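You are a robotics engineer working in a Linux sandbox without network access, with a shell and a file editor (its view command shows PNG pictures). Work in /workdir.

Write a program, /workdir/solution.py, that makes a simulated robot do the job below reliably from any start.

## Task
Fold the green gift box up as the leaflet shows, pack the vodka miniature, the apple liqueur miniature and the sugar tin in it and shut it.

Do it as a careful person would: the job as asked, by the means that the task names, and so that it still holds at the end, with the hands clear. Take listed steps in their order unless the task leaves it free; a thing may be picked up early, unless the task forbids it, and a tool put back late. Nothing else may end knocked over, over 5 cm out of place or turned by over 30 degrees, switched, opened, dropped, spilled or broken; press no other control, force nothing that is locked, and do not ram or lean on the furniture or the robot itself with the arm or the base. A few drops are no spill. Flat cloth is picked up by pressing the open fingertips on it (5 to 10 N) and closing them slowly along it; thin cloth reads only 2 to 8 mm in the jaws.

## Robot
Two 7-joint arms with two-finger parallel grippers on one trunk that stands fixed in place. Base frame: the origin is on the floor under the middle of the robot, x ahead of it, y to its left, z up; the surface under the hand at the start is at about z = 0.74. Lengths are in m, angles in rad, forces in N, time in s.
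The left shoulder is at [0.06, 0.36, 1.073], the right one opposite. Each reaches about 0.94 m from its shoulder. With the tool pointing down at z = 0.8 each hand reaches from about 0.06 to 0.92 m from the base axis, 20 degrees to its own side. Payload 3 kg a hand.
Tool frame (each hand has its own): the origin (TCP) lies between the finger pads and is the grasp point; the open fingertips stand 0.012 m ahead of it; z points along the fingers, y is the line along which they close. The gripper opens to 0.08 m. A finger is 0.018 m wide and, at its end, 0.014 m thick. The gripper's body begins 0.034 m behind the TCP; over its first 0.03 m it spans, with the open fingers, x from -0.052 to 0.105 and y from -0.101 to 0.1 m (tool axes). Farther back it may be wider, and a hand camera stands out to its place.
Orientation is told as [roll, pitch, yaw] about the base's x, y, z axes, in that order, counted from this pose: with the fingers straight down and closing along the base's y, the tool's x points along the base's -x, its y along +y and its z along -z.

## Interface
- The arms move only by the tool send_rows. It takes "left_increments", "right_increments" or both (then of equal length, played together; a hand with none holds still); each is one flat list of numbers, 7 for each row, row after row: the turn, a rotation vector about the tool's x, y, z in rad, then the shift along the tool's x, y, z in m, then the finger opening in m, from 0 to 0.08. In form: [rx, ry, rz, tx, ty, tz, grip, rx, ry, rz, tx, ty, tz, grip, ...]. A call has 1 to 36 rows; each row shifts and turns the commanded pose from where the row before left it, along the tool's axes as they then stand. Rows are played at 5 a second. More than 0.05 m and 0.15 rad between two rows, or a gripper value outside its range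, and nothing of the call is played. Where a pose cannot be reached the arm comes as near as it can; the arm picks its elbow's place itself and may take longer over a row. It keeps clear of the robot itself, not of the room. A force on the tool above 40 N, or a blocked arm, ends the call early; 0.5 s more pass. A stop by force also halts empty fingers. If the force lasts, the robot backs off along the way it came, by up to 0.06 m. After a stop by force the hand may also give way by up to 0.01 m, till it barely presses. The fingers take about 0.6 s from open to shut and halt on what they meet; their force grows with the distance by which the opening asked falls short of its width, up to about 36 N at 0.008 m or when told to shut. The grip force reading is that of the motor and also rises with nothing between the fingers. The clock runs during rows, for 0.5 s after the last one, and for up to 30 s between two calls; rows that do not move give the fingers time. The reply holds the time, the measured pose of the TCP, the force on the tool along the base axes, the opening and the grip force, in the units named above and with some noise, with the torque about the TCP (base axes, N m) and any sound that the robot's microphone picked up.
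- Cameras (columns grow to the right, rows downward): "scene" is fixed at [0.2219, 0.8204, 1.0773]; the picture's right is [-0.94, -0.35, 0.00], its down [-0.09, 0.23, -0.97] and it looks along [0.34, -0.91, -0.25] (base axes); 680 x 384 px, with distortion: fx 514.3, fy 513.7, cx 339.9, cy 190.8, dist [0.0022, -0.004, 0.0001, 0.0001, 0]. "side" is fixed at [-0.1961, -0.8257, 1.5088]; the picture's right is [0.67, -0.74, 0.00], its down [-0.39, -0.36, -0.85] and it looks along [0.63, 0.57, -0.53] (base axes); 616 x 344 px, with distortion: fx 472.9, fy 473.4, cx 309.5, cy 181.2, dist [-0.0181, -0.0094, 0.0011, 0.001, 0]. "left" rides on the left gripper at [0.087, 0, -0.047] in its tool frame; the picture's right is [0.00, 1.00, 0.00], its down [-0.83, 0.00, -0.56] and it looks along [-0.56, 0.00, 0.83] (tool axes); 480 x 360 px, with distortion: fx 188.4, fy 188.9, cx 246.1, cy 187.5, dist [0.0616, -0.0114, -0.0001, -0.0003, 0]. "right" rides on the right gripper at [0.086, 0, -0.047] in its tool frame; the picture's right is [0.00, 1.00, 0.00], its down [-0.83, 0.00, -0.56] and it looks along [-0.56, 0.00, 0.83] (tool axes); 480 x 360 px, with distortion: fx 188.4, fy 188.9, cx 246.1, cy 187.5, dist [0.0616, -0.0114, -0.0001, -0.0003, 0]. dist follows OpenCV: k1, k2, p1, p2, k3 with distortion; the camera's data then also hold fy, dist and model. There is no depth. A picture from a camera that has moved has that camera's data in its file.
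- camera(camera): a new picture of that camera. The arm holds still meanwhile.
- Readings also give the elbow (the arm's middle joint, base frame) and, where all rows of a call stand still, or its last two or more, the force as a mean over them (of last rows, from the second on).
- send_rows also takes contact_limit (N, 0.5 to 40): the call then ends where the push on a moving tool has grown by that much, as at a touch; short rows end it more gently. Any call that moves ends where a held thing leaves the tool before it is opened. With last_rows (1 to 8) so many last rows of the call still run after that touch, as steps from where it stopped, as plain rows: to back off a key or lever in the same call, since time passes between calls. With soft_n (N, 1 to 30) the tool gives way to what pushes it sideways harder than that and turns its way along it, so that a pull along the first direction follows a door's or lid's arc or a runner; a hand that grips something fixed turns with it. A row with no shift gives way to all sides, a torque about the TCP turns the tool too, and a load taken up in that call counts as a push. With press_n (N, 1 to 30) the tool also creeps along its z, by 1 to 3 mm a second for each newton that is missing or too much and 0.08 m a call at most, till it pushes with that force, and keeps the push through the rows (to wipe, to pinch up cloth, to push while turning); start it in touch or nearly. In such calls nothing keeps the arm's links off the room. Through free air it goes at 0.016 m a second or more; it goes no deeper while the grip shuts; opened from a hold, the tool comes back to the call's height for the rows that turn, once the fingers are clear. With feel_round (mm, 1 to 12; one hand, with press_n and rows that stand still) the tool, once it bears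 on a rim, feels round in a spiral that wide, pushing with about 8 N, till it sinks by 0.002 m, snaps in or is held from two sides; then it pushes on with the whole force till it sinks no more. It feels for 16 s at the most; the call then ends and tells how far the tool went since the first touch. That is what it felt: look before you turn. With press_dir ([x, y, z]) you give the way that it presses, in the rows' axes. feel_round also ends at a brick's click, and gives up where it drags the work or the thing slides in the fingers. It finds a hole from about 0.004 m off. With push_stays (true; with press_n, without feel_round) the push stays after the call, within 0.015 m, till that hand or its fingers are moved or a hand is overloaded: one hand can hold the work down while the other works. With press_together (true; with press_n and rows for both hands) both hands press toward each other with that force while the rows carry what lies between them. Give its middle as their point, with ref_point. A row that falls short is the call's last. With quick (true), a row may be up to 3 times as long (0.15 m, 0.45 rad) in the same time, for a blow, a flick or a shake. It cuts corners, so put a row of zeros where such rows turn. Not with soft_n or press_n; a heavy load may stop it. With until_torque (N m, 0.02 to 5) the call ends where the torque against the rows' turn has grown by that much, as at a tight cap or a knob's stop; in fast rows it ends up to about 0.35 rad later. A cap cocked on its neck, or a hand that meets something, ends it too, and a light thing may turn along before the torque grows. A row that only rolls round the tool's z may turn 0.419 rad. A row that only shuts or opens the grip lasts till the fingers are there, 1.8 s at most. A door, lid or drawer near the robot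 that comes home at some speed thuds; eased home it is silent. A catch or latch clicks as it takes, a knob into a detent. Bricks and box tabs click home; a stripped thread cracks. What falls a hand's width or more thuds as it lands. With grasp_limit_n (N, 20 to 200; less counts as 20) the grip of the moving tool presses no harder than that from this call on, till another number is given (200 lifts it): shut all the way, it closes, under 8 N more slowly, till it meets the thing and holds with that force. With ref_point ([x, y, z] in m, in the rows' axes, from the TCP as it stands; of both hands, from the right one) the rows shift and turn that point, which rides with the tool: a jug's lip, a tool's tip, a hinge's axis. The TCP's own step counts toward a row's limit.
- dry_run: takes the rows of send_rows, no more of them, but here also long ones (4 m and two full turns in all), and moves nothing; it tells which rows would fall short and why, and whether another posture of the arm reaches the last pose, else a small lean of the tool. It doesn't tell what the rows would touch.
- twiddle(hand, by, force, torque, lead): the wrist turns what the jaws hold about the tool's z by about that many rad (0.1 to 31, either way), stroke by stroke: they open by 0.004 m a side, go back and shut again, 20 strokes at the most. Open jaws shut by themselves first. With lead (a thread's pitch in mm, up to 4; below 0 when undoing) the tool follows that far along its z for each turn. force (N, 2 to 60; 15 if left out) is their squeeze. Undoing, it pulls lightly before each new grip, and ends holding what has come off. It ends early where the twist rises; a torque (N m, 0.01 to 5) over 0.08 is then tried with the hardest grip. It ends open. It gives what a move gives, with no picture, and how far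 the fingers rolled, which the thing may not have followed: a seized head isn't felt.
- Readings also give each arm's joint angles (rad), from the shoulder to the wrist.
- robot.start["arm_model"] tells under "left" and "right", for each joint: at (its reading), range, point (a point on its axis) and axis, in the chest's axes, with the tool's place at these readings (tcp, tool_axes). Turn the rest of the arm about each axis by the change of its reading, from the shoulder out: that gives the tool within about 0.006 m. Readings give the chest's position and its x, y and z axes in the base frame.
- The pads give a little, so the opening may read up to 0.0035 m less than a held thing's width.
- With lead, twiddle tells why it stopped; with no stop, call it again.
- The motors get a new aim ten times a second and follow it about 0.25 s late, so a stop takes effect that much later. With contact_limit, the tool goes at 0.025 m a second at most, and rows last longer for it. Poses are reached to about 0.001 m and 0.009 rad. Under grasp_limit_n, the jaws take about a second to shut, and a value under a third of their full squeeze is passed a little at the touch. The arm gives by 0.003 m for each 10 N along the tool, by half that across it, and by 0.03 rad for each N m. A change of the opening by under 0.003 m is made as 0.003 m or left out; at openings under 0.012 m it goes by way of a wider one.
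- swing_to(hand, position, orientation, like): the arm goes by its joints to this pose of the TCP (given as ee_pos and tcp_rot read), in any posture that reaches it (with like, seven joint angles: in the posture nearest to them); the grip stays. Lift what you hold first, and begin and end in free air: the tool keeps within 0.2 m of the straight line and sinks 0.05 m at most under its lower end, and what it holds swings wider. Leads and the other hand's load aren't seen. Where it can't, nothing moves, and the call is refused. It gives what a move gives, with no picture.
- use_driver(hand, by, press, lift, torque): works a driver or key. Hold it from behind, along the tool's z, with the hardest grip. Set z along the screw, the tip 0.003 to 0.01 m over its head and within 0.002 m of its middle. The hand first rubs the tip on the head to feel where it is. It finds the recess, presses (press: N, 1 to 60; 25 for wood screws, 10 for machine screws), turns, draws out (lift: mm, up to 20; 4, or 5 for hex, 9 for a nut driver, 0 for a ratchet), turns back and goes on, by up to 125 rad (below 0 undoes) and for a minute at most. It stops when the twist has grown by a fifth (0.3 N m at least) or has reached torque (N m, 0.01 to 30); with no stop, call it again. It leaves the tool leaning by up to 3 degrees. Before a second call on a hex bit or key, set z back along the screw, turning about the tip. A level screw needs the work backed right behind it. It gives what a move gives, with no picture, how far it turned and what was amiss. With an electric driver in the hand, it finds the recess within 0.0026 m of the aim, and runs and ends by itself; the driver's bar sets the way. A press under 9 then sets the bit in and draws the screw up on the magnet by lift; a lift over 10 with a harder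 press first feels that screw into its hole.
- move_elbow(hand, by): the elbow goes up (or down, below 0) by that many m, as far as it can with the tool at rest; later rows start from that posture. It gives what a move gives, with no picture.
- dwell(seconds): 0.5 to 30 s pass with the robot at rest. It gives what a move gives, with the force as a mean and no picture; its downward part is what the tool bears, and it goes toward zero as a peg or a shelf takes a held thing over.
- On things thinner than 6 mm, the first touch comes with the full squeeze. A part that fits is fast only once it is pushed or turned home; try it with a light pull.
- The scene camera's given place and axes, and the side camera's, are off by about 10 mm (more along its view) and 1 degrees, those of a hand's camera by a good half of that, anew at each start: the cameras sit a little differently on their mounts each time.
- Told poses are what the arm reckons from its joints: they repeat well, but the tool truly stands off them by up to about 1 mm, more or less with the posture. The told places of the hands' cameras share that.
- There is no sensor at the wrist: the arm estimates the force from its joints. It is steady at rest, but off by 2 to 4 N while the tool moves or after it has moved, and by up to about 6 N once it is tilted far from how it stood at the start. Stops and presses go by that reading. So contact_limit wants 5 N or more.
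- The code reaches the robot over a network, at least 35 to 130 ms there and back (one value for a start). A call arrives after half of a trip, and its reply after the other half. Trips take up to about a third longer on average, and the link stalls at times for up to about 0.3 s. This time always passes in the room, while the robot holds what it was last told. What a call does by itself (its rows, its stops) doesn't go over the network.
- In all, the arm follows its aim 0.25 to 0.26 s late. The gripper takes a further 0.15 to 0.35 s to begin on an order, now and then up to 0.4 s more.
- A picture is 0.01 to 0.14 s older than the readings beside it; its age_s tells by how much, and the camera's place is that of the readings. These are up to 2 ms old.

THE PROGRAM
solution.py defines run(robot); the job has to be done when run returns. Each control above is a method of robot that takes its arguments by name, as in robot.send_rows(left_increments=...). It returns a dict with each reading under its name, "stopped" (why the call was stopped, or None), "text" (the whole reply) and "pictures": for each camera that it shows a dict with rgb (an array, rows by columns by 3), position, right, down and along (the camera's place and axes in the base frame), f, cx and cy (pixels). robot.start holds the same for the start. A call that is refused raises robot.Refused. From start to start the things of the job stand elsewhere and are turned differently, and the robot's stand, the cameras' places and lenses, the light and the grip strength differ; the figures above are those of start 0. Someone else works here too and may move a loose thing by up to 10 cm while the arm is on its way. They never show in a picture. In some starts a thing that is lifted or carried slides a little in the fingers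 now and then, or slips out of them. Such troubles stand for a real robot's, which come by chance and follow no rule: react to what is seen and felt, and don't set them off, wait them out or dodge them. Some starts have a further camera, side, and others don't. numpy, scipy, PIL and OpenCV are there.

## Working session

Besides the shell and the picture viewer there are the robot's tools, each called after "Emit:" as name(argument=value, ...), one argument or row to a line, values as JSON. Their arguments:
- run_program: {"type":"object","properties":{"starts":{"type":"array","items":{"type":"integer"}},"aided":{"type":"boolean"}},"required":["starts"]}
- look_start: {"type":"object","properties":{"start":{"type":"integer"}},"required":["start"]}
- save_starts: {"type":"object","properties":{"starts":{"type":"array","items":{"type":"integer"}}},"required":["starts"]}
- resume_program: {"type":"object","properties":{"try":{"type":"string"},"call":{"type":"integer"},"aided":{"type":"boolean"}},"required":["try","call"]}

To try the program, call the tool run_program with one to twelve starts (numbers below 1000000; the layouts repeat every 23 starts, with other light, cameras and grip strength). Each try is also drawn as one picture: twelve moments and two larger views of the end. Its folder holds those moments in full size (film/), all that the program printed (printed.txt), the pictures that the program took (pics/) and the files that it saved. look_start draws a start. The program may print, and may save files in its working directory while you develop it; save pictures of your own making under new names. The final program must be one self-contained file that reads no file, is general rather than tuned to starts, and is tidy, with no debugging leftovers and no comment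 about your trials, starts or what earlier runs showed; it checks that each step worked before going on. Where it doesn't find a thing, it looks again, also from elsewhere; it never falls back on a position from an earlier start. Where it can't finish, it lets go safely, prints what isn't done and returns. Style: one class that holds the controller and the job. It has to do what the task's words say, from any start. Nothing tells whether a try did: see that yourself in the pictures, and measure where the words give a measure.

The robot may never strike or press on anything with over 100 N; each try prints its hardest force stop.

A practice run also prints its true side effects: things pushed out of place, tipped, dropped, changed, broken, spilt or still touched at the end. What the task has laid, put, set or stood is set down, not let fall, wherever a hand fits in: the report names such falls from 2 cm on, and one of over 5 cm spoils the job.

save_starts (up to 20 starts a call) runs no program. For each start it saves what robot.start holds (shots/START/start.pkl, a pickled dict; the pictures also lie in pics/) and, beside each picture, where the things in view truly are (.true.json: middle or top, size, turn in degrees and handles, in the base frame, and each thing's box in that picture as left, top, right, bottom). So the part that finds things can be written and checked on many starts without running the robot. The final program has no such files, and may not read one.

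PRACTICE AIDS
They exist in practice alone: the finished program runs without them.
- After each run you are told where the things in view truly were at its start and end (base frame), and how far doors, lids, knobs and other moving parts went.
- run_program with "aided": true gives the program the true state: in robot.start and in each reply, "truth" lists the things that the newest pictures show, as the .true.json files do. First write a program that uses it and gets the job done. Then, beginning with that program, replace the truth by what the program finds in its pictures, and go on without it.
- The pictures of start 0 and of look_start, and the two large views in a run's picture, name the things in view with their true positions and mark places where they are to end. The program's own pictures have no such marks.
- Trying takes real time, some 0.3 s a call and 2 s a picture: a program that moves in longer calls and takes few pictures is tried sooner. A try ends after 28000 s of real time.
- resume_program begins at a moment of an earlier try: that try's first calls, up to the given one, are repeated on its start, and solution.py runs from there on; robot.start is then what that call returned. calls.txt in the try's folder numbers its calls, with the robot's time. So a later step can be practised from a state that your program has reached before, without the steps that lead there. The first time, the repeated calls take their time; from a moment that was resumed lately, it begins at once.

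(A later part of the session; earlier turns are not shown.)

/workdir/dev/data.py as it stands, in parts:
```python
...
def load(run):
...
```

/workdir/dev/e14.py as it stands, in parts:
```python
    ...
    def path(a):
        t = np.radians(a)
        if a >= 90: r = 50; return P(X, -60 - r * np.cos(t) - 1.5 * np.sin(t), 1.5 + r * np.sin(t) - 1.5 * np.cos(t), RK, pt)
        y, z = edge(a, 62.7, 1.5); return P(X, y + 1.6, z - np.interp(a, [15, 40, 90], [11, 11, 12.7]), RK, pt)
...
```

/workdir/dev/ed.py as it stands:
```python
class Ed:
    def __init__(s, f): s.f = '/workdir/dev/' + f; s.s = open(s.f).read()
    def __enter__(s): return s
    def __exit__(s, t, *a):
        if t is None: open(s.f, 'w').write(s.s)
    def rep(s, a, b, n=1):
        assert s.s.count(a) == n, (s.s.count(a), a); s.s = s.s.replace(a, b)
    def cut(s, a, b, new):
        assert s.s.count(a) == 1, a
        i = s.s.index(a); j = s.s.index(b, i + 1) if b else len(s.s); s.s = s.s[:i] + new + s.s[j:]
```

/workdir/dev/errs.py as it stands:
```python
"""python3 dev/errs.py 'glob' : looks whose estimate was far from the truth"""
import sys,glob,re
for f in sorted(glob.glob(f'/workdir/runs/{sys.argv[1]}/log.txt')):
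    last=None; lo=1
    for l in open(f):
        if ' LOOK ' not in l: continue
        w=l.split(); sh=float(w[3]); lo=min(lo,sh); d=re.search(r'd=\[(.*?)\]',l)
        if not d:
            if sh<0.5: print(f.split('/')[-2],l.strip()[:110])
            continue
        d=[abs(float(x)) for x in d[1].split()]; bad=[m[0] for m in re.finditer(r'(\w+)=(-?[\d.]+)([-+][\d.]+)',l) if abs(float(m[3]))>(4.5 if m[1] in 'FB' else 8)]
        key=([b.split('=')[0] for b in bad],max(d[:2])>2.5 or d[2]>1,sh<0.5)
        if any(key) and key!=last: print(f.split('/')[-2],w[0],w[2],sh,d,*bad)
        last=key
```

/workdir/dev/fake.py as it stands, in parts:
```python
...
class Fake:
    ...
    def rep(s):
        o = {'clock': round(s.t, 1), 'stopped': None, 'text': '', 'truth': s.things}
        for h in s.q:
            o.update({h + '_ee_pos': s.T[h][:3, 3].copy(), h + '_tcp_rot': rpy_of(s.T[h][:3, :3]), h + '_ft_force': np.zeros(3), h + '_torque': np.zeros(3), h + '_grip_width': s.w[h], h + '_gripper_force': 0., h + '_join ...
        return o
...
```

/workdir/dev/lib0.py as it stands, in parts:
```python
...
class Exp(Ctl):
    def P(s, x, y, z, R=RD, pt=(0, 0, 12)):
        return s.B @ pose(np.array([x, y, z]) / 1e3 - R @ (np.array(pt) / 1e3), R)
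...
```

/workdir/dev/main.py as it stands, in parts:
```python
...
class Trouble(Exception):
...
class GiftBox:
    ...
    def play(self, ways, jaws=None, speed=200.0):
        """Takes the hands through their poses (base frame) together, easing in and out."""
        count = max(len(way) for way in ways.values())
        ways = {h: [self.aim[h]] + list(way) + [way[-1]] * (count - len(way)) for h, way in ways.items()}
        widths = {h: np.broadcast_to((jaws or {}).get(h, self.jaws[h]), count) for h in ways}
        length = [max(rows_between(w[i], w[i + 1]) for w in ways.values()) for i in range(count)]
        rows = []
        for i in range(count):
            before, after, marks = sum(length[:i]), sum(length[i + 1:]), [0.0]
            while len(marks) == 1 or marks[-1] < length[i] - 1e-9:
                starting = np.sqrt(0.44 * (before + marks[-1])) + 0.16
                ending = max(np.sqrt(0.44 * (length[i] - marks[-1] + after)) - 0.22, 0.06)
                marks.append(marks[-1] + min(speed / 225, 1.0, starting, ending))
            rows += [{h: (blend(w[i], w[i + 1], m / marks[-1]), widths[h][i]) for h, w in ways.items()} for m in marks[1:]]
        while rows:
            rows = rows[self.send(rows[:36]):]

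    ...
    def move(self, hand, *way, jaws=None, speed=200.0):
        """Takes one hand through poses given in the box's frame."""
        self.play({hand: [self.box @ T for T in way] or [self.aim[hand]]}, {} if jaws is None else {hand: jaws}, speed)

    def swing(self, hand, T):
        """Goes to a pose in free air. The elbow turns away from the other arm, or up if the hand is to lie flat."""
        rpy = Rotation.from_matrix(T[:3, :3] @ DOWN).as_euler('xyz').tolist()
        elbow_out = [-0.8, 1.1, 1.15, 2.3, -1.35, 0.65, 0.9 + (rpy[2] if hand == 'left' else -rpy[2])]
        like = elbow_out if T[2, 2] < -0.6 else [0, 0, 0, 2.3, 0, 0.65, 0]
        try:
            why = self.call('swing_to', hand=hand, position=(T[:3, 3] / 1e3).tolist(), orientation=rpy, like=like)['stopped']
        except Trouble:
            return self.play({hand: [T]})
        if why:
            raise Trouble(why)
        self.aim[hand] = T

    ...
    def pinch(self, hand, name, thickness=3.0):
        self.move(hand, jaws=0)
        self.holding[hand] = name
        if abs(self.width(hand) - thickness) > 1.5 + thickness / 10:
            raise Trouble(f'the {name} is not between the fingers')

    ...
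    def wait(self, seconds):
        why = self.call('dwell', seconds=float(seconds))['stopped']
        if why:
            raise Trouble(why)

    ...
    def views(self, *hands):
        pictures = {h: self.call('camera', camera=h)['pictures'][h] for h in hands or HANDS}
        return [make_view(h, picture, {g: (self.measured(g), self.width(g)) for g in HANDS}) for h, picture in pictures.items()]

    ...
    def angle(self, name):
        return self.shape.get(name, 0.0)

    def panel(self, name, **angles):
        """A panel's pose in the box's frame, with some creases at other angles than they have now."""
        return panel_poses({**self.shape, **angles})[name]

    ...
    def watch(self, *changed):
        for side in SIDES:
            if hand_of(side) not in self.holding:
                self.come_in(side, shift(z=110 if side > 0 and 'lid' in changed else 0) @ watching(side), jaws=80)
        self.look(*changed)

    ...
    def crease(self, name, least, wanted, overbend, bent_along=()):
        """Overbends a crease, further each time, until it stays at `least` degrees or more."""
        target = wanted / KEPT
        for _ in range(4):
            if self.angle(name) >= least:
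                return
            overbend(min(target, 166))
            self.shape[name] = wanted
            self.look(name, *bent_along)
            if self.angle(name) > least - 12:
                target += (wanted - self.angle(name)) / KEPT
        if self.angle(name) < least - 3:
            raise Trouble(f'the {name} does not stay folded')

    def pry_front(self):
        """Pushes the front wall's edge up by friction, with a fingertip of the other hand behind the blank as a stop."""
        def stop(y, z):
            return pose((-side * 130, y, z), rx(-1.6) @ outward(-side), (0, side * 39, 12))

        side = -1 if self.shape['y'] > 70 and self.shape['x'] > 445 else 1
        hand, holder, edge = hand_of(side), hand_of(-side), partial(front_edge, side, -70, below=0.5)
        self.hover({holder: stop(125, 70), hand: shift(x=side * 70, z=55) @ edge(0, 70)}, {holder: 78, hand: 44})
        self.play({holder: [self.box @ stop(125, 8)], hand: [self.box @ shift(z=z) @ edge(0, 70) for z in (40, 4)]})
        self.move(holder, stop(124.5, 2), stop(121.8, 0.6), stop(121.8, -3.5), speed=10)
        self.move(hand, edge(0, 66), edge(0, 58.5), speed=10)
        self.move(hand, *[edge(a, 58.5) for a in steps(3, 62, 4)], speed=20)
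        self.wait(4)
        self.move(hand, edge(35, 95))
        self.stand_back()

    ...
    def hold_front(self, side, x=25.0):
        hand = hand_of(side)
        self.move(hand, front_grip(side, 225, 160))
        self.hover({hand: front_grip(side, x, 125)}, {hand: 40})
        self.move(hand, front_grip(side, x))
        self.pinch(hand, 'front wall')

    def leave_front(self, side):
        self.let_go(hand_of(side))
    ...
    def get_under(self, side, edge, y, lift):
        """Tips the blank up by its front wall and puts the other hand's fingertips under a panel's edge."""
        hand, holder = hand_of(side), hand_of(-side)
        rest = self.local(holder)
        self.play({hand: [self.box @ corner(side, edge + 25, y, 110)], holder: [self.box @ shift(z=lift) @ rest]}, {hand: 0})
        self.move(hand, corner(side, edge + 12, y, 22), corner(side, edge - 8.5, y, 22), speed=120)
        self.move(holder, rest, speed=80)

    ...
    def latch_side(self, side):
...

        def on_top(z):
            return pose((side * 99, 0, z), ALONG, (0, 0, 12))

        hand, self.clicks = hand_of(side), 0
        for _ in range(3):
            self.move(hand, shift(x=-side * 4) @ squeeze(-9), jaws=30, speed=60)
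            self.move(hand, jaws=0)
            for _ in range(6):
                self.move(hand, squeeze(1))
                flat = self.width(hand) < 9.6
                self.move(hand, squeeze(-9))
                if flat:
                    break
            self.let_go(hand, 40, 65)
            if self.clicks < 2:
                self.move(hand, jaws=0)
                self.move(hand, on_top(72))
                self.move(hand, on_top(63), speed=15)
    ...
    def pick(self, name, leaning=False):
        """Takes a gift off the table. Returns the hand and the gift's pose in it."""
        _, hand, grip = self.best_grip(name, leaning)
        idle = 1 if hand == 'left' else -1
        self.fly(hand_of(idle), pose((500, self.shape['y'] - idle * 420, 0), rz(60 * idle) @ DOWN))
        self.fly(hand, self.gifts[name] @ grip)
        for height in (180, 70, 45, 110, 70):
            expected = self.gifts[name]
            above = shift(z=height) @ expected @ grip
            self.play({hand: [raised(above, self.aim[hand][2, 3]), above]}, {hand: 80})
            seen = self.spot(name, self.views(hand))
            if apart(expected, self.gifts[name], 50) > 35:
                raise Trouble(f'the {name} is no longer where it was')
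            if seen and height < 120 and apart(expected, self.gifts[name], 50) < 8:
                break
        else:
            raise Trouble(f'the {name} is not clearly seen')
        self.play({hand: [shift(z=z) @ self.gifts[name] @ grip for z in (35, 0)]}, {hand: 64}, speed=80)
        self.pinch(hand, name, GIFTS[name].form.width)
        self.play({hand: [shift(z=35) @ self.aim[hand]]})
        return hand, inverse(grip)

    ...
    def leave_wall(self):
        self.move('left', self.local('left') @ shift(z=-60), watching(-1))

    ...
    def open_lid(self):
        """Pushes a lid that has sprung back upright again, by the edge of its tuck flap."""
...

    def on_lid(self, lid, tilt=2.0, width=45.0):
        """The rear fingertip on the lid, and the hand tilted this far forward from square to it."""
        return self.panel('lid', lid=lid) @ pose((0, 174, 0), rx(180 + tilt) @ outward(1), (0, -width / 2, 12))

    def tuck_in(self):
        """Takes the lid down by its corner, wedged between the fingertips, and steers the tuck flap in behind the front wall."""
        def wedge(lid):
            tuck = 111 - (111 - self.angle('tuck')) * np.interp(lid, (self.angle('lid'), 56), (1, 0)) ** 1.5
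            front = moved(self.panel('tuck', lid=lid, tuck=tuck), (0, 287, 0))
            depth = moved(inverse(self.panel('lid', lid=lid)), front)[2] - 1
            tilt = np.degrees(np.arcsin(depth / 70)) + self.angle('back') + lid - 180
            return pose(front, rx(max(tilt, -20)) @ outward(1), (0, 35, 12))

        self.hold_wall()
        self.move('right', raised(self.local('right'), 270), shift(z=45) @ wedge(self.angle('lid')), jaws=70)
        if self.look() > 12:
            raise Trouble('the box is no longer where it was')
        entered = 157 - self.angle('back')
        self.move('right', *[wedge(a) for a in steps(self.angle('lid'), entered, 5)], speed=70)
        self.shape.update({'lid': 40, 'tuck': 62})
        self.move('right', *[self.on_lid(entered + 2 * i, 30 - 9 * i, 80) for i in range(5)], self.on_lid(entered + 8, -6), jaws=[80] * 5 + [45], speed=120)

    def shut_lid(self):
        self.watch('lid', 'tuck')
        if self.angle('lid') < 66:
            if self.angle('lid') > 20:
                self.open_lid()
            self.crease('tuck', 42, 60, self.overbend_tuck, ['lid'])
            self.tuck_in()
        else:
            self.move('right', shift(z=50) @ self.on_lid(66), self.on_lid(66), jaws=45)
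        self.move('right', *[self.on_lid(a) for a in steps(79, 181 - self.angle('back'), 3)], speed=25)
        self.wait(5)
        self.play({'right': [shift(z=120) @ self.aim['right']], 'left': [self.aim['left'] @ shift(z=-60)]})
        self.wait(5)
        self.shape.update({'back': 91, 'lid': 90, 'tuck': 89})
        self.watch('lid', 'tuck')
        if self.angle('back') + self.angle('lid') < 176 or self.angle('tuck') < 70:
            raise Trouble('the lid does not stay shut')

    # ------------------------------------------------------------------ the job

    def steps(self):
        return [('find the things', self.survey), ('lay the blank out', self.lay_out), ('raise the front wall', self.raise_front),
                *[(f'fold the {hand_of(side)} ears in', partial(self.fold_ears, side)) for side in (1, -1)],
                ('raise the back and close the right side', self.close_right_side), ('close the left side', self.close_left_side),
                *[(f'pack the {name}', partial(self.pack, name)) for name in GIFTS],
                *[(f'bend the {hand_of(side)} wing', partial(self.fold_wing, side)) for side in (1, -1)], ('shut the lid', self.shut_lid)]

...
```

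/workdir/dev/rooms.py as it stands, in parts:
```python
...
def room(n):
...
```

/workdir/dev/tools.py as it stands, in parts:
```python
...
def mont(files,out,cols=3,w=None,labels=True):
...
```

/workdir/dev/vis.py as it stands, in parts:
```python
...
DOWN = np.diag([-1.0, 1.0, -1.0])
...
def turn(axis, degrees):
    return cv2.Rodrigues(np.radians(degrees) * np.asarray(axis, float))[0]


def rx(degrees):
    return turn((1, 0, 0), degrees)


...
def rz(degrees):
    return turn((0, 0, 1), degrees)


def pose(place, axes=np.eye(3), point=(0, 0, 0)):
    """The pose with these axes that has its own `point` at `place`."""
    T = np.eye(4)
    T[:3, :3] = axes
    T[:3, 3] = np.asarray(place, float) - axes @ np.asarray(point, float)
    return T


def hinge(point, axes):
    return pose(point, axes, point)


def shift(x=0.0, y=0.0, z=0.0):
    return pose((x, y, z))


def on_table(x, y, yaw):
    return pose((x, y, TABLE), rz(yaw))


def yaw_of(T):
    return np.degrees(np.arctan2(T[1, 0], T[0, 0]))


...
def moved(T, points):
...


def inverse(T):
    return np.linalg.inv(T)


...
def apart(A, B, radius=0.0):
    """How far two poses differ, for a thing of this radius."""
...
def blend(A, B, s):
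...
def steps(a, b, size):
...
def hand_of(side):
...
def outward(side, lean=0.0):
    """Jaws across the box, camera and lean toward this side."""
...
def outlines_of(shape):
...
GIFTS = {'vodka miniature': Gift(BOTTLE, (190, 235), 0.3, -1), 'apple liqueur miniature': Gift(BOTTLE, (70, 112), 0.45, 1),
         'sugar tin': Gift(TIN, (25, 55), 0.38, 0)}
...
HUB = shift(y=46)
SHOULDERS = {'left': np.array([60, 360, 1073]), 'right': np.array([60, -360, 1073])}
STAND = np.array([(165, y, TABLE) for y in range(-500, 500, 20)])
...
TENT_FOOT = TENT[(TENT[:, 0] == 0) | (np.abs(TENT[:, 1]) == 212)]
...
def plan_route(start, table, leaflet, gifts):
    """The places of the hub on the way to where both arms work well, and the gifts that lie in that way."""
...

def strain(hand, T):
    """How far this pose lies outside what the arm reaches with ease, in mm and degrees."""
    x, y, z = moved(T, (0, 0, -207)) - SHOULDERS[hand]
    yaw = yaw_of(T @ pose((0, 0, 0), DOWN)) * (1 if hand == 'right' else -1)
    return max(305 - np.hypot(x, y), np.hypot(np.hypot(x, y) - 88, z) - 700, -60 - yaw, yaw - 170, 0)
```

View /workdir/v/m.png

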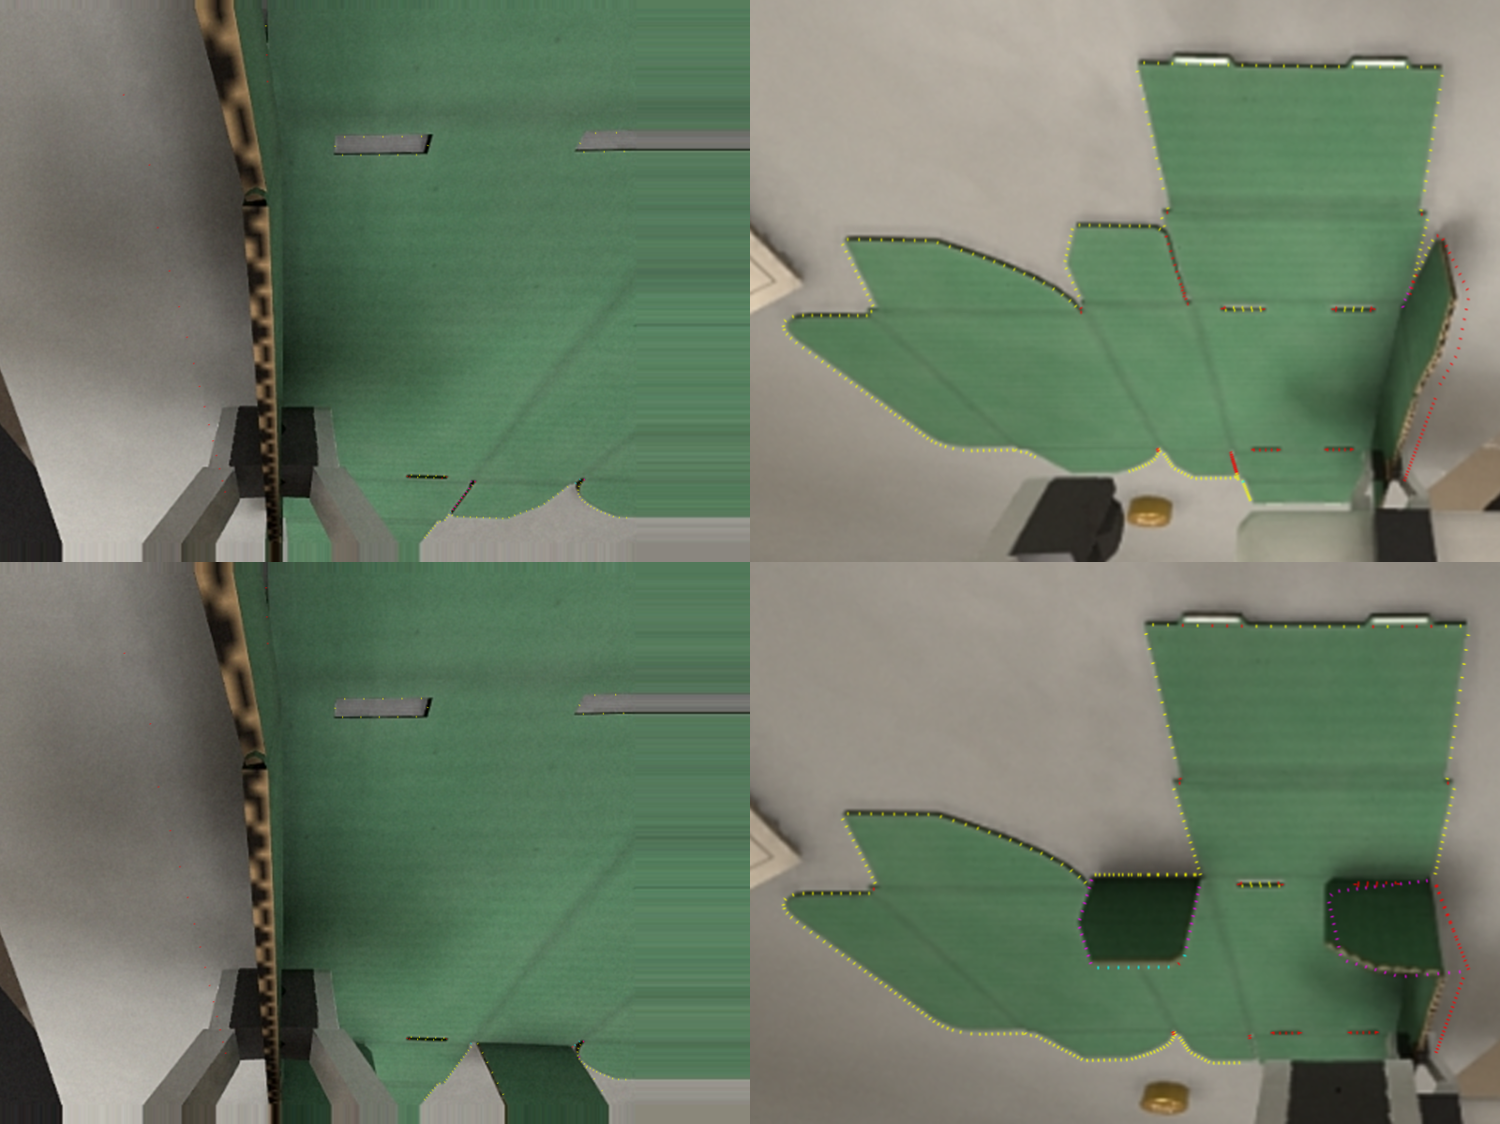

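```bash
cd /workdir; python3 - <<'E'
import sys,pickle,glob
for f in sorted(glob.glob('runs/069*/views.pkl')):
    f0=open(f,'rb'); last=None; out=[]
    while True:
        try: v=pickle.load(f0)
        except EOFError: break
        t=v['truth'].get('front wall')
        if t and t['at']==v['n'] and 'pack' not in v['tag'] and 'wing' not in v['tag'] and 'lid' not in v['tag']:
            if last is None or abs(t['now']-last)>0.6: out.append(f"{v['n']}{v['by'].split('/')[0][:9]}:{t['now']}"); last=t['now']
    print(f[9:-10],*out)
E
grep -v come_in runs/069_start21/log.txt | awk '{n=substr($1,2)+0} n>=152 && n<=196' | cut -c1-150
```

```text
start0 3survey:0.0 104raise_fro:88.0 120fold_ears:89.4 152fold_ears:88.3 160fold_ears:89.6 184close_rig:88.6 192close_rig:89.5 211close_rig:88.5 246close_lef:89.4
start10 5survey:0.0 88raise_fro:88.0 104fold_ears:89.5 136fold_ears:88.4 144fold_ears:89.7 168close_rig:88.6 176close_rig:89.8 195close_rig:88.5 230close_lef:89.3 238close_lef:90.1
start11 4survey:0.0
start20 28lay_out:0.0 129raise_fro:88.4 145fold_ears:89.5 177fold_ears:88.7 185fold_ears:89.7 209close_rig:89.0 217close_rig:89.8 236close_rig:88.9 267hold_fron:88.3 271close_lef:89.3 279close_lef:90.2
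start21 5survey:0.0 58raise_fro:88.4 74fold_ears:89.6 106fold_ears:88.7 114fold_ears:89.6 173close_rig:88.9 204hold_fron:87.9 208close_lef:89.5
start22 3survey:0.0 42raise_fro:28.8 50raise_fro:88.4 66fold_ears:89.6 98fold_ears:88.7 106fold_ears:89.8 130close_rig:89.0 150close_rig:89.8 157close_rig:88.9 187hold_fron:88.0 191close_lef:89.4 199close_lef:90.1
start3 3survey:0.0 92raise_fro:86.9 108fold_ears:89.6 120fold_ears:79.7 128fold_ears:90.3 171fold_ears:87.2 179fold_ears:89.6 197fold_ears:87.2 205fold_ears:89.7 229close_rig:87.5 237close_rig:89.7 256close_rig:87.4 287close_lef:89.1 295close_lef:89.9
start5 4survey:0.0 51raise_fro:88.1 67fold_ears:89.6 99fold_ears:88.5 107fold_ears:89.7 131close_rig:88.7 139close_rig:89.5 158close_rig:88.7 189hold_fron:88.0 193close_lef:89.1 201close_lef:90.0
#152 close_right_side/hold_front l [-225  -10  171] w=79.9 F=[ 0 -1  2] r [ 70 -62  52] w=40.0 F=[1 0 1] 
#153 close_right_side/hold_front/pinch l [-225  -10  171] w=79.9 F=[ 0 -1  2] r [ 70 -62  52] w=2.9 F=[1 0 1] 
#155 LOOK close_right_side/look 0.76 0.1s d=[ 0.6 -0.1 -0. ] lfe=85.6+4.8 rt=6.2+6.2 ri=4.5-4.4
#159 close_right_side/raise_back l [-101   97   43] w=30.4 F=[1 1 1] r [ 70 -62  52] w=2.9 F=[ 1 -1  0] 
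#160 close_right_side/raise_back/pinch l [-101   97   43] w=2.9 F=[0 1 1] r [ 70 -62  52] w=2.9 F=[ 1 -1  0] 
#161 close_right_side/raise_back l [-119   47   53] w=2.9 F=[2 2 5] r [ 70 -62  52] w=2.9 F=[ 1 -3  1] 
#162 close_right_side/raise_back/wait l [-119   47   53] w=2.9 F=[1 2 5] r [ 70 -62  52] w=2.9 F=[ 0 -2  0] 
#163 close_right_side/raise_back l [-101   74   55] w=2.9 F=[-1  2  2] r [ 70 -62  52] w=2.9 F=[ 1 -3  0] 
#164 close_right_side/raise_back/let_go l [-101   73   55] w=29.9 F=[1 0 2] r [ 70 -62  52] w=2.9 F=[ 0 -1  0] 
#165 close_right_side/raise_back l [-102   80  104] w=29.9 F=[0 1 0] r [ 70 -62  52] w=2.9 F=[ 0 -1  0] 
#167 LOOK close_right_side/raise_back/look 0.81 0.4s d=[ 0.  -0.1  0.1] B=25.4+0.6 lfe=85.5+4.9 rt=6.2+6.0 ri=4.5-4.4
#168 close_right_side/raise_back l [-101   75   54] w=29.9 F=[0 3 1] r [ 70 -62  52] w=2.9 F=[-1 -1  0] 
#169 close_right_side/raise_back/pinch l [-101   75   54] w=2.9 F=[0 3 1] r [ 70 -62  52] w=2.9 F=[-1 -1  0] 
#170 close_right_side/raise_back l [-118   24   38] w=2.9 F=[2 1 5] r [ 70 -62  52] w=2.9 F=[-1 -1  0] 
#171 raise_back/leave_front/let_go l [-118   23   38] w=2.9 F=[2 1 5] r [ 70 -62  52] w=29.9 F=[-1 -1  0] 
#172 close_right_side/raise_back/leave_front l [-118   23   38] w=2.9 F=[2 0 4] r [225 -10 169] w=79.7 F=[ 0 -2 -1] 
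#174 LOOK close_right_side/raise_back/look 0.72 0.5s d=[0.1 4.7 0. ] B=86.8-1.0 lfe=85.5+5.0 rt=6.2+5.7 ri=4.5-4.9
#175 close_right_side/raise_back l [-118   22   36] w=2.9 F=[ 3 -1  5] r [229 -10 169] w=79.7 F=[ 0 -2 -1] 
#177 LOOK close_right_side/raise_back/look 0.74 0.4s d=[0.1 5.1 0.1] B=89.9-1.1 lfe=85.5+5.2 ri=4.5-4.9
#181 close_right_side/roll_side l [-114   23   36] w=2.9 F=[3 0 4] r [93  0 75] w=43.7 F=[ 2 -2  2] 
#182 close_right_side/roll_side l [-114   23   36] w=2.9 F=[ 2 -1  1] r [96  0 46] w=25.7 F=[ 0 -1  0] stopped in row 24 (right hand): the held thing 
#183 close_right_side/roll_side l [-114   23   36] w=2.9 F=[ 2 -1  1] r [96  0 45] w=25.6 F=[ 1 -1  3] 
#184 close_right_side/roll_side/latch_side l [-114   23   36] w=2.9 F=[ 2 -2  2] r [95  0 38] w=30.1 F=[0 0 3] 
#185 close_right_side/roll_side/latch_side l [-116   24   36] w=2.9 F=[-3 -1  1] r [96  1 38] w=20.5 F=[ 6 -1  5] 
#186 close_right_side/roll_side/latch_side l [-117   25   36] w=3.1 F=[-4  1  2] r [100   0  39] w=9.2 F=[4 0 6] 
#187 close_right_side/roll_side/latch_side l [-117   24   36] w=2.9 F=[-4  0  2] r [100   0  38] w=11.2 F=[6 0 6]  heard: click, click
#188 roll_side/latch_side/let_go l [-114   23   36] w=2.9 F=[ 2 -1  2] r [99  0 37] w=40.1 F=[0 0 1] 
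#189 roll_side/latch_side/let_go l [-115   23   36] w=2.9 F=[1 0 2] r [ 99   0 102] w=40.1 F=[0 0 0] 
#190 close_right_side/roll_side/latch_side l [-115   24   36] w=2.9 F=[ 1 -1  1] r [159   0 142] w=40.1 F=[-1  0  0] 
#191 close_right_side l [-104   21   36] w=2.9 F=[0 0 1] r [159   0 142] w=40.1 F=[-1  0  0] 
#192 close_right_side/let_go l [-104   21   36] w=20.0 F=[ 1 -1  1] r [159   0 142] w=40.1 F=[-1  0  0] 
#193 close_right_side l [-150   -1  125] w=20.0 F=[ 0 -1 -1] r [159   0 142] w=40.1 F=[-1  0  0] 
```

```bash
cd /workdir
cat dev/rooms.py | head -30; grep -n "shoulder\|stand" dev/fake.py; cat > dev/plan.py <<'E'
import sys; sys.path.insert(0,'/workdir/dev')
from vis import *
import rooms
from tools import mont
ims=[]
for n in map(int,sys.argv[1:]):
    r=rooms.room(n); s=r['shape']; B=on_table(s['x'],s['y'],s['yaw']); hub=np.array([*(B@HUB)[:2,3],s['yaw']])
    route,way=plan_route(hub,r['table'],r['leaflet'],r['gifts']); im=np.full((550,700,3),255,'u1')
    px=lambda P: np.int32(np.c_[400-P[:,1]/2,540-P[:,0]/2])
    for T,c in ((B,(160,200,160)),(on_table(*route[-1])@inverse(HUB),(0,120,0))):
        for o in outlines_of({}): cv2.polylines(im,[px(moved(T,o))],True,c)
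    for p in px(np.r_[moved(r['leaflet'],TENT_FOOT),STAND]): cv2.circle(im,tuple(p),2,(0,0,200),-1)
    cv2.polylines(im,[px(moved(r['table'],[(700,0,0),(0,0,0),(0,1300,0)]))],False,(0,0,0))
    for k,T in r['gifts'].items(): cv2.polylines(im,[cv2.convexHull(px(moved(T,GIFTS[k].form.solid)))],True,(200,0,0))
    for p in px(np.array(list(SHOULDERS.values()))): cv2.circle(im,tuple(p),142,(150,150,150)); cv2.circle(im,tuple(p),45,(0,0,0))
    print(n,route.round().tolist(),way,'leaflet',r['leaflet'][:2,3].round(),round(yaw_of(r['leaflet']))); ims.append(im)
mont(ims,'/workdir/v/m.png',2,650)
E
python3 dev/plan.py 11 17
```

```text
"""Table, leaflet, blank and gifts for the 23 layouts (from start pictures + truth); draws the planned routes."""
import sys, os, time; sys.path.insert(0,'/workdir/dev')
from data import *; from tools import mont; from lay import truth
def room(n):
    f=f'/workdir/dev/rooms/{n}.pkl'
    if os.path.exists(f): return pickle.load(open(f,'rb'))
    st=pickle.load(open(f'/workdir/shots/{n}/start.pkl','rb')); t=truth(n); b=t['green gift box']
    V={c:make_view(c,p,hands_of(st)) for c,p in st['pictures'].items()}
    s=dict(x=b['centre'][0]*1e3,y=b['centre'][1]*1e3,yaw=b['yaw'])
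    tb=find_table([V[c] for c in ('scene','side') if c in V],s); wh={c:table_colour(V[c],s,tb) for c in HANDS}
    r=dict(shape=s,table=tb,leaflet=find_leaflet([V[h] for h in HANDS],s,wh),gifts={k:on_table(*np.array(t[k]['centre'][:2])*1e3,t[k]['yaw']) for k in GIFTS})
    os.makedirs('/workdir/dev/rooms',exist_ok=True); pickle.dump(r,open(f,'wb')); return r
if __name__=='__main__':
    ims=[]
    for n in range(23):
        r=room(n); s=r['shape']; t0=time.time(); hub=np.array([*(placed(s)[0]@HUB)[:2,3],s['yaw']])
        route,way=plan_route(hub,r['table'],r['leaflet'],r['gifts'])
        print(n,route.round().astype(int).tolist(),[w[0] for w in way],round(time.time()-t0,1))
        im=np.full((250,320,3),255,'u1')
        def q(P): return np.int32(np.c_[(700-P[:,1])/4,(1100-P[:,0])/4])
        cv2.polylines(im,[q(moved(r['table'],[(900,0,0),(0,0,0),(0,1300,0)]))],False,(0,0,0))
        for p,c in zip(route,[(200,230,200),(230,200,200),(230,200,200)][:len(route)-1]+[(0,150,0)]):
            cv2.polylines(im,[q(moved(on_table(*p)@inverse(HUB),o)) for o in outlines_of({})],True,c) if c!=(200,230,200) else [cv2.fillPoly(im,[q(moved(on_table(*p)@inverse(HUB),o))],c) for o in outlines_of({})]
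        for p in q(moved(r['leaflet'],TENT_FOOT)): cv2.circle(im,tuple(p),1,(0,0,255),-1)
        for k,T in r['gifts'].items(): cv2.fillPoly(im,[cv2.convexHull(q(moved(T,GIFTS[k].form.solid)))],(255,0,255) if k in way else (255,120,0))
        cv2.putText(im,str(n),(5,20),0,.7,(0,0,0),2); ims.append(im)
    mont(ims,'/workdir/v/m.png',6,320)
1:"""Kinematic stand-in for the robot: reports reach errors and arm-arm distance."""
33:                if 1010 < f[2] < 1180 and r < 295: body[h + ' shoulder'] = min(body.get(h + ' shoulder', 999), round(r))
36:                    if p[2] < 830 and p[0] < 128: body[h + ' stand'] = min(body.get(h + ' stand', 999), round(p[0]))
11 [[446.0, 157.0, -111.0], [426.0, 177.0, -111.0], [426.0, 177.0, -93.0], [436.0, 200.0, -93.0]] [] leaflet [715. 184.] -2
17 [[424.0, 125.0, -65.0], [468.0, 120.0, -93.0]] [] leaflet [756.  74.] 6
```

View /workdir/v/m.png

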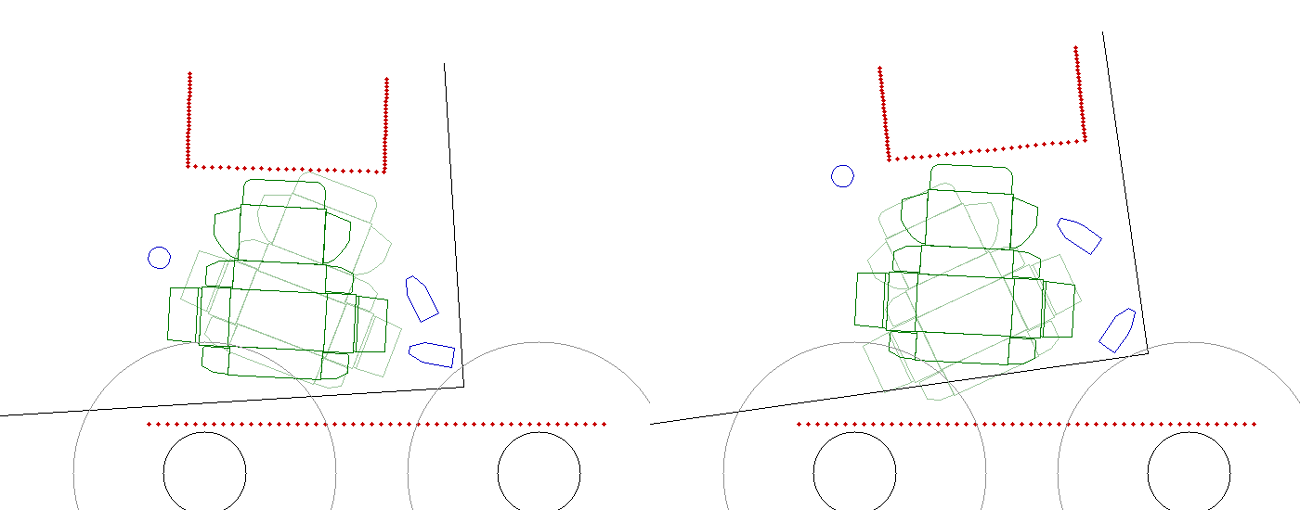

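```bash
cd /workdir; sed -n 28,38p dev/fake.py; cd dev; python3 - <<'E'
from ed import Ed
with Ed('main.py') as e:
    e.rep("""        hand, holder, edge = hand_of(side), hand_of(-side), partial(front_edge, side, -70, below=0.5)
""","""        hand, holder = hand_of(side), hand_of(-side)
        x = next(x for x in range(-70, 300, 5) if np.linalg.norm((moved(self.box, (side * x, -268, 0)) - SHOULDERS[holder])[:2]) > 125)
        edge = partial(front_edge, side, x, below=0.5)
""")
    e.rep("""        self.pinch(hand, 'front wall')
""","""        self.pinch(hand, 'front wall')
        self.shape['front'] = 90
""")
    e.rep("""        ways = {h: [self.aim[h]] + list(way) + [way[-1]] * (count - len(way)) for h, way in ways.items()}
""","""        ways = {h: [self.aim[h]] + [eased(h, T) for T in way + way[-1:] * (count - len(way))] for h, way in ways.items()}
""")
    e.rep("""        rpy = Rotation.from_matrix(T[:3, :3] @ DOWN)""","""        T = eased(hand, T)
        rpy = Rotation.from_matrix(T[:3, :3] @ DOWN)""")
    e.rep("""            expected = self.gifts[name]
            above = shift(z=height) @ expected @ grip
""","""            expected, target = self.gifts[name], self.gifts[name] @ grip
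            above = shift(z=height) @ target
""")
    e.rep("""            if apart(expected, self.gifts[name], 50) > 35:
""","""            grip = min(grip, hinge(grip[:3, 3], rz(180)) @ grip, key=lambda other: apart(target, self.gifts[name] @ other, 50))
            if apart(target, self.gifts[name] @ grip, 50) > 35:
""")
    e.cut("    def on_lid(self", "    def tuck_in(self):", '''    def on_lid(self, lid, tilt, width, reach=49.0):
        """The rear fingertip on the lid this far from its crease, and the hand tilted forward from square to it."""
        return self.panel('lid', lid=lid) @ pose((0, 124.6 + reach, 0), rx(180 + tilt) @ outward(1), (0, -width / 2, 12))

''')
    e.rep("""        self.move('right', *[self.on_lid(entered + 2 * i, 30 - 9 * i, 80) for i in range(5)], self.on_lid(entered + 8, -6), jaws=[80] * 5 + [45], speed=120)
""","""        handover = ((2, 26, 73), (5, 16, 76), (8, 6, 80), (11, -1, 80))
        self.move('right', *[self.on_lid(entered + more, tilt, width) for more, tilt, width in handover], jaws=[width for *_, width in handover], speed=120)
        self.move('right', *[self.on_lid(a, -1, 80) for a in steps(entered + 11, entered + 22, 4)], speed=40)
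        self.wait(5)
        self.play({'right': [shift(z=50) @ self.aim['right']]})
        self.leave_wall()
""")
    e.cut("    def shut_lid(self):", "    # ------------------------------------------------------------------ the job", '''    def shut_lid(self):
        self.watch('lid', 'tuck')
        if self.angle('lid') < 66:
            if self.angle('lid') > 20:
                self.open_lid()
            self.crease('tuck', 42, 60, self.overbend_tuck, ['lid'])
            self.tuck_in()
            self.shape.update({'back': 91, 'lid': 89, 'tuck': 90})
            self.watch('lid', 'tuck')
        if self.angle('lid') < 66:
            raise Trouble('the tuck flap did not go in')
        self.move('right', shift(z=70) @ self.on_lid(80, 6, 0, 92), self.on_lid(self.angle('lid') - 6, 6, 0, 92), jaws=0)
        self.move('right', self.on_lid(182.5 - self.angle('back'), 6, 0, 92), speed=20)
        self.wait(5)
        self.play({'right': [shift(z=120) @ self.aim['right']]})
        self.wait(5)
        self.watch('lid')
        if self.angle('back') + self.angle('lid') < 175:
            raise Trouble('the lid does not stay shut')

''')
    e.rep("        for _ in range(4):\n            try:\n                step()", "        for _ in range(6):\n            try:\n                step()")
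with Ed('vis.py') as e:
    e.rep("def strain(hand, T):", '''def eased(hand, T):
    """This pose, leaning away from the shoulder about the fingertips if the wrist would come too near it."""
    x, y, z = moved(T, (0, 0, -207)) - SHOULDERS[hand]
    lean = np.clip(296 - np.hypot(x, y), 0, 50) / 3.5 if -115 < z < 110 else 0
    return hinge(moved(T, (0, 0, 12)), turn((-y, x, 0) / np.hypot(x, y), lean)) @ T if lean > 1 else T


def strain(hand, T):''')
E
cd ..; python3 dev/dry.py 11 17 3 22 2>&1 | grep -v "The box is" | cut -c1-500
```

```text
                s.q[h], e = ik(h, s.T[h], s.q[h]); worst = max(worst, e)
                if e > .002 and e == worst and os.environ.get('Q'): print(s.n, h, np.round(s.q[h], 2), (s.T[h][:3, 3] * 1e3).round(), s.T[h][:3, 2].round(1), round(e * 1e3))
            A = {h: arm_parts(h, s.q[h], s.w[h]) for h in s.q}
            for h in rows:
                f = (s.T[h][:3, 3] - .207 * s.T[h][:3, 2]) * 1e3; r = np.hypot(f[0] - 60, f[1] - (360 if h == 'left' else -360))
                if 1010 < f[2] < 1180 and r < 295: body[h + ' shoulder'] = min(body.get(h + ' shoulder', 999), round(r))
                for u in (-.1, .1):
                    p = (s.T[h] @ (0, u, -.034, 1)) * 1e3
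                    if p[2] < 830 and p[0] < 128: body[h + ' stand'] = min(body.get(h + ' stand', 999), round(p[0]))
            near = min(near, nearest(A['left'], A['right'])[0])
            low = min([low] + [(round(float(V[:, 2].min() - .74) * 1e3, 1), h, k) for h in A for k, V in A[h].items() if k[0] != 'f'])
11 calls 294 t 614 [390. 202. -93.]    pry_front {'right stand': 125} pry_front {'right stand': 126} overbend_front {'right stand': 121} hover {'left shoulder': 280} leave_front {'left shoulder': 280} overbend_front_ear {'left shoulder': 295}
17 calls 285 t 597 [422. 122. -93.]    pry_front[0, 11, 40]
3 calls 324 t 661 [446.  58. -87.]    sugar tin leaning=True fault 0 tilt 0 pry_front[0, 11, 40] overbend_front_ear {'left shoulder': 295} vodka miniature leaning=True fault 0 tilt 20
22 calls 285 t 595 [454.  62. -93.]    pry_front[0, 11, 40]
```

```bash
cd /workdir/dev; python3 - <<'E'
from ed import Ed
with Ed('main.py') as e:
    e.rep("[self.aim[h]] + [eased(h, T) for T in way + way[-1:] * (count - len(way))] for", "[self.aim[h]] + way + way[-1:] * (count - len(way)) for")
    e.rep("{h: (blend(w[i], w[i + 1], m / marks[-1]), widths[h][i])", "{h: (eased(h, blend(w[i], w[i + 1], m / marks[-1])), widths[h][i])")
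E
cd ..; python3 dev/dry.py 11 21 2>&1 | grep -v "The box is" | cut -c1-500; FAILS=7 ./st.sh
```

```text
11 calls 294 t 615 [390. 202. -93.]    pry_front {'right stand': 125} pry_front {'right stand': 126} overbend_front {'right stand': 121} hold_front {'left shoulder': 293} hover {'left shoulder': 294} overbend_front_ear {'left shoulder': 295}
21 calls 300 t 627 [470.  10. -90.]    pry_front[0, 11, 40] vodka miniature leaning=True fault 0 tilt 14
```

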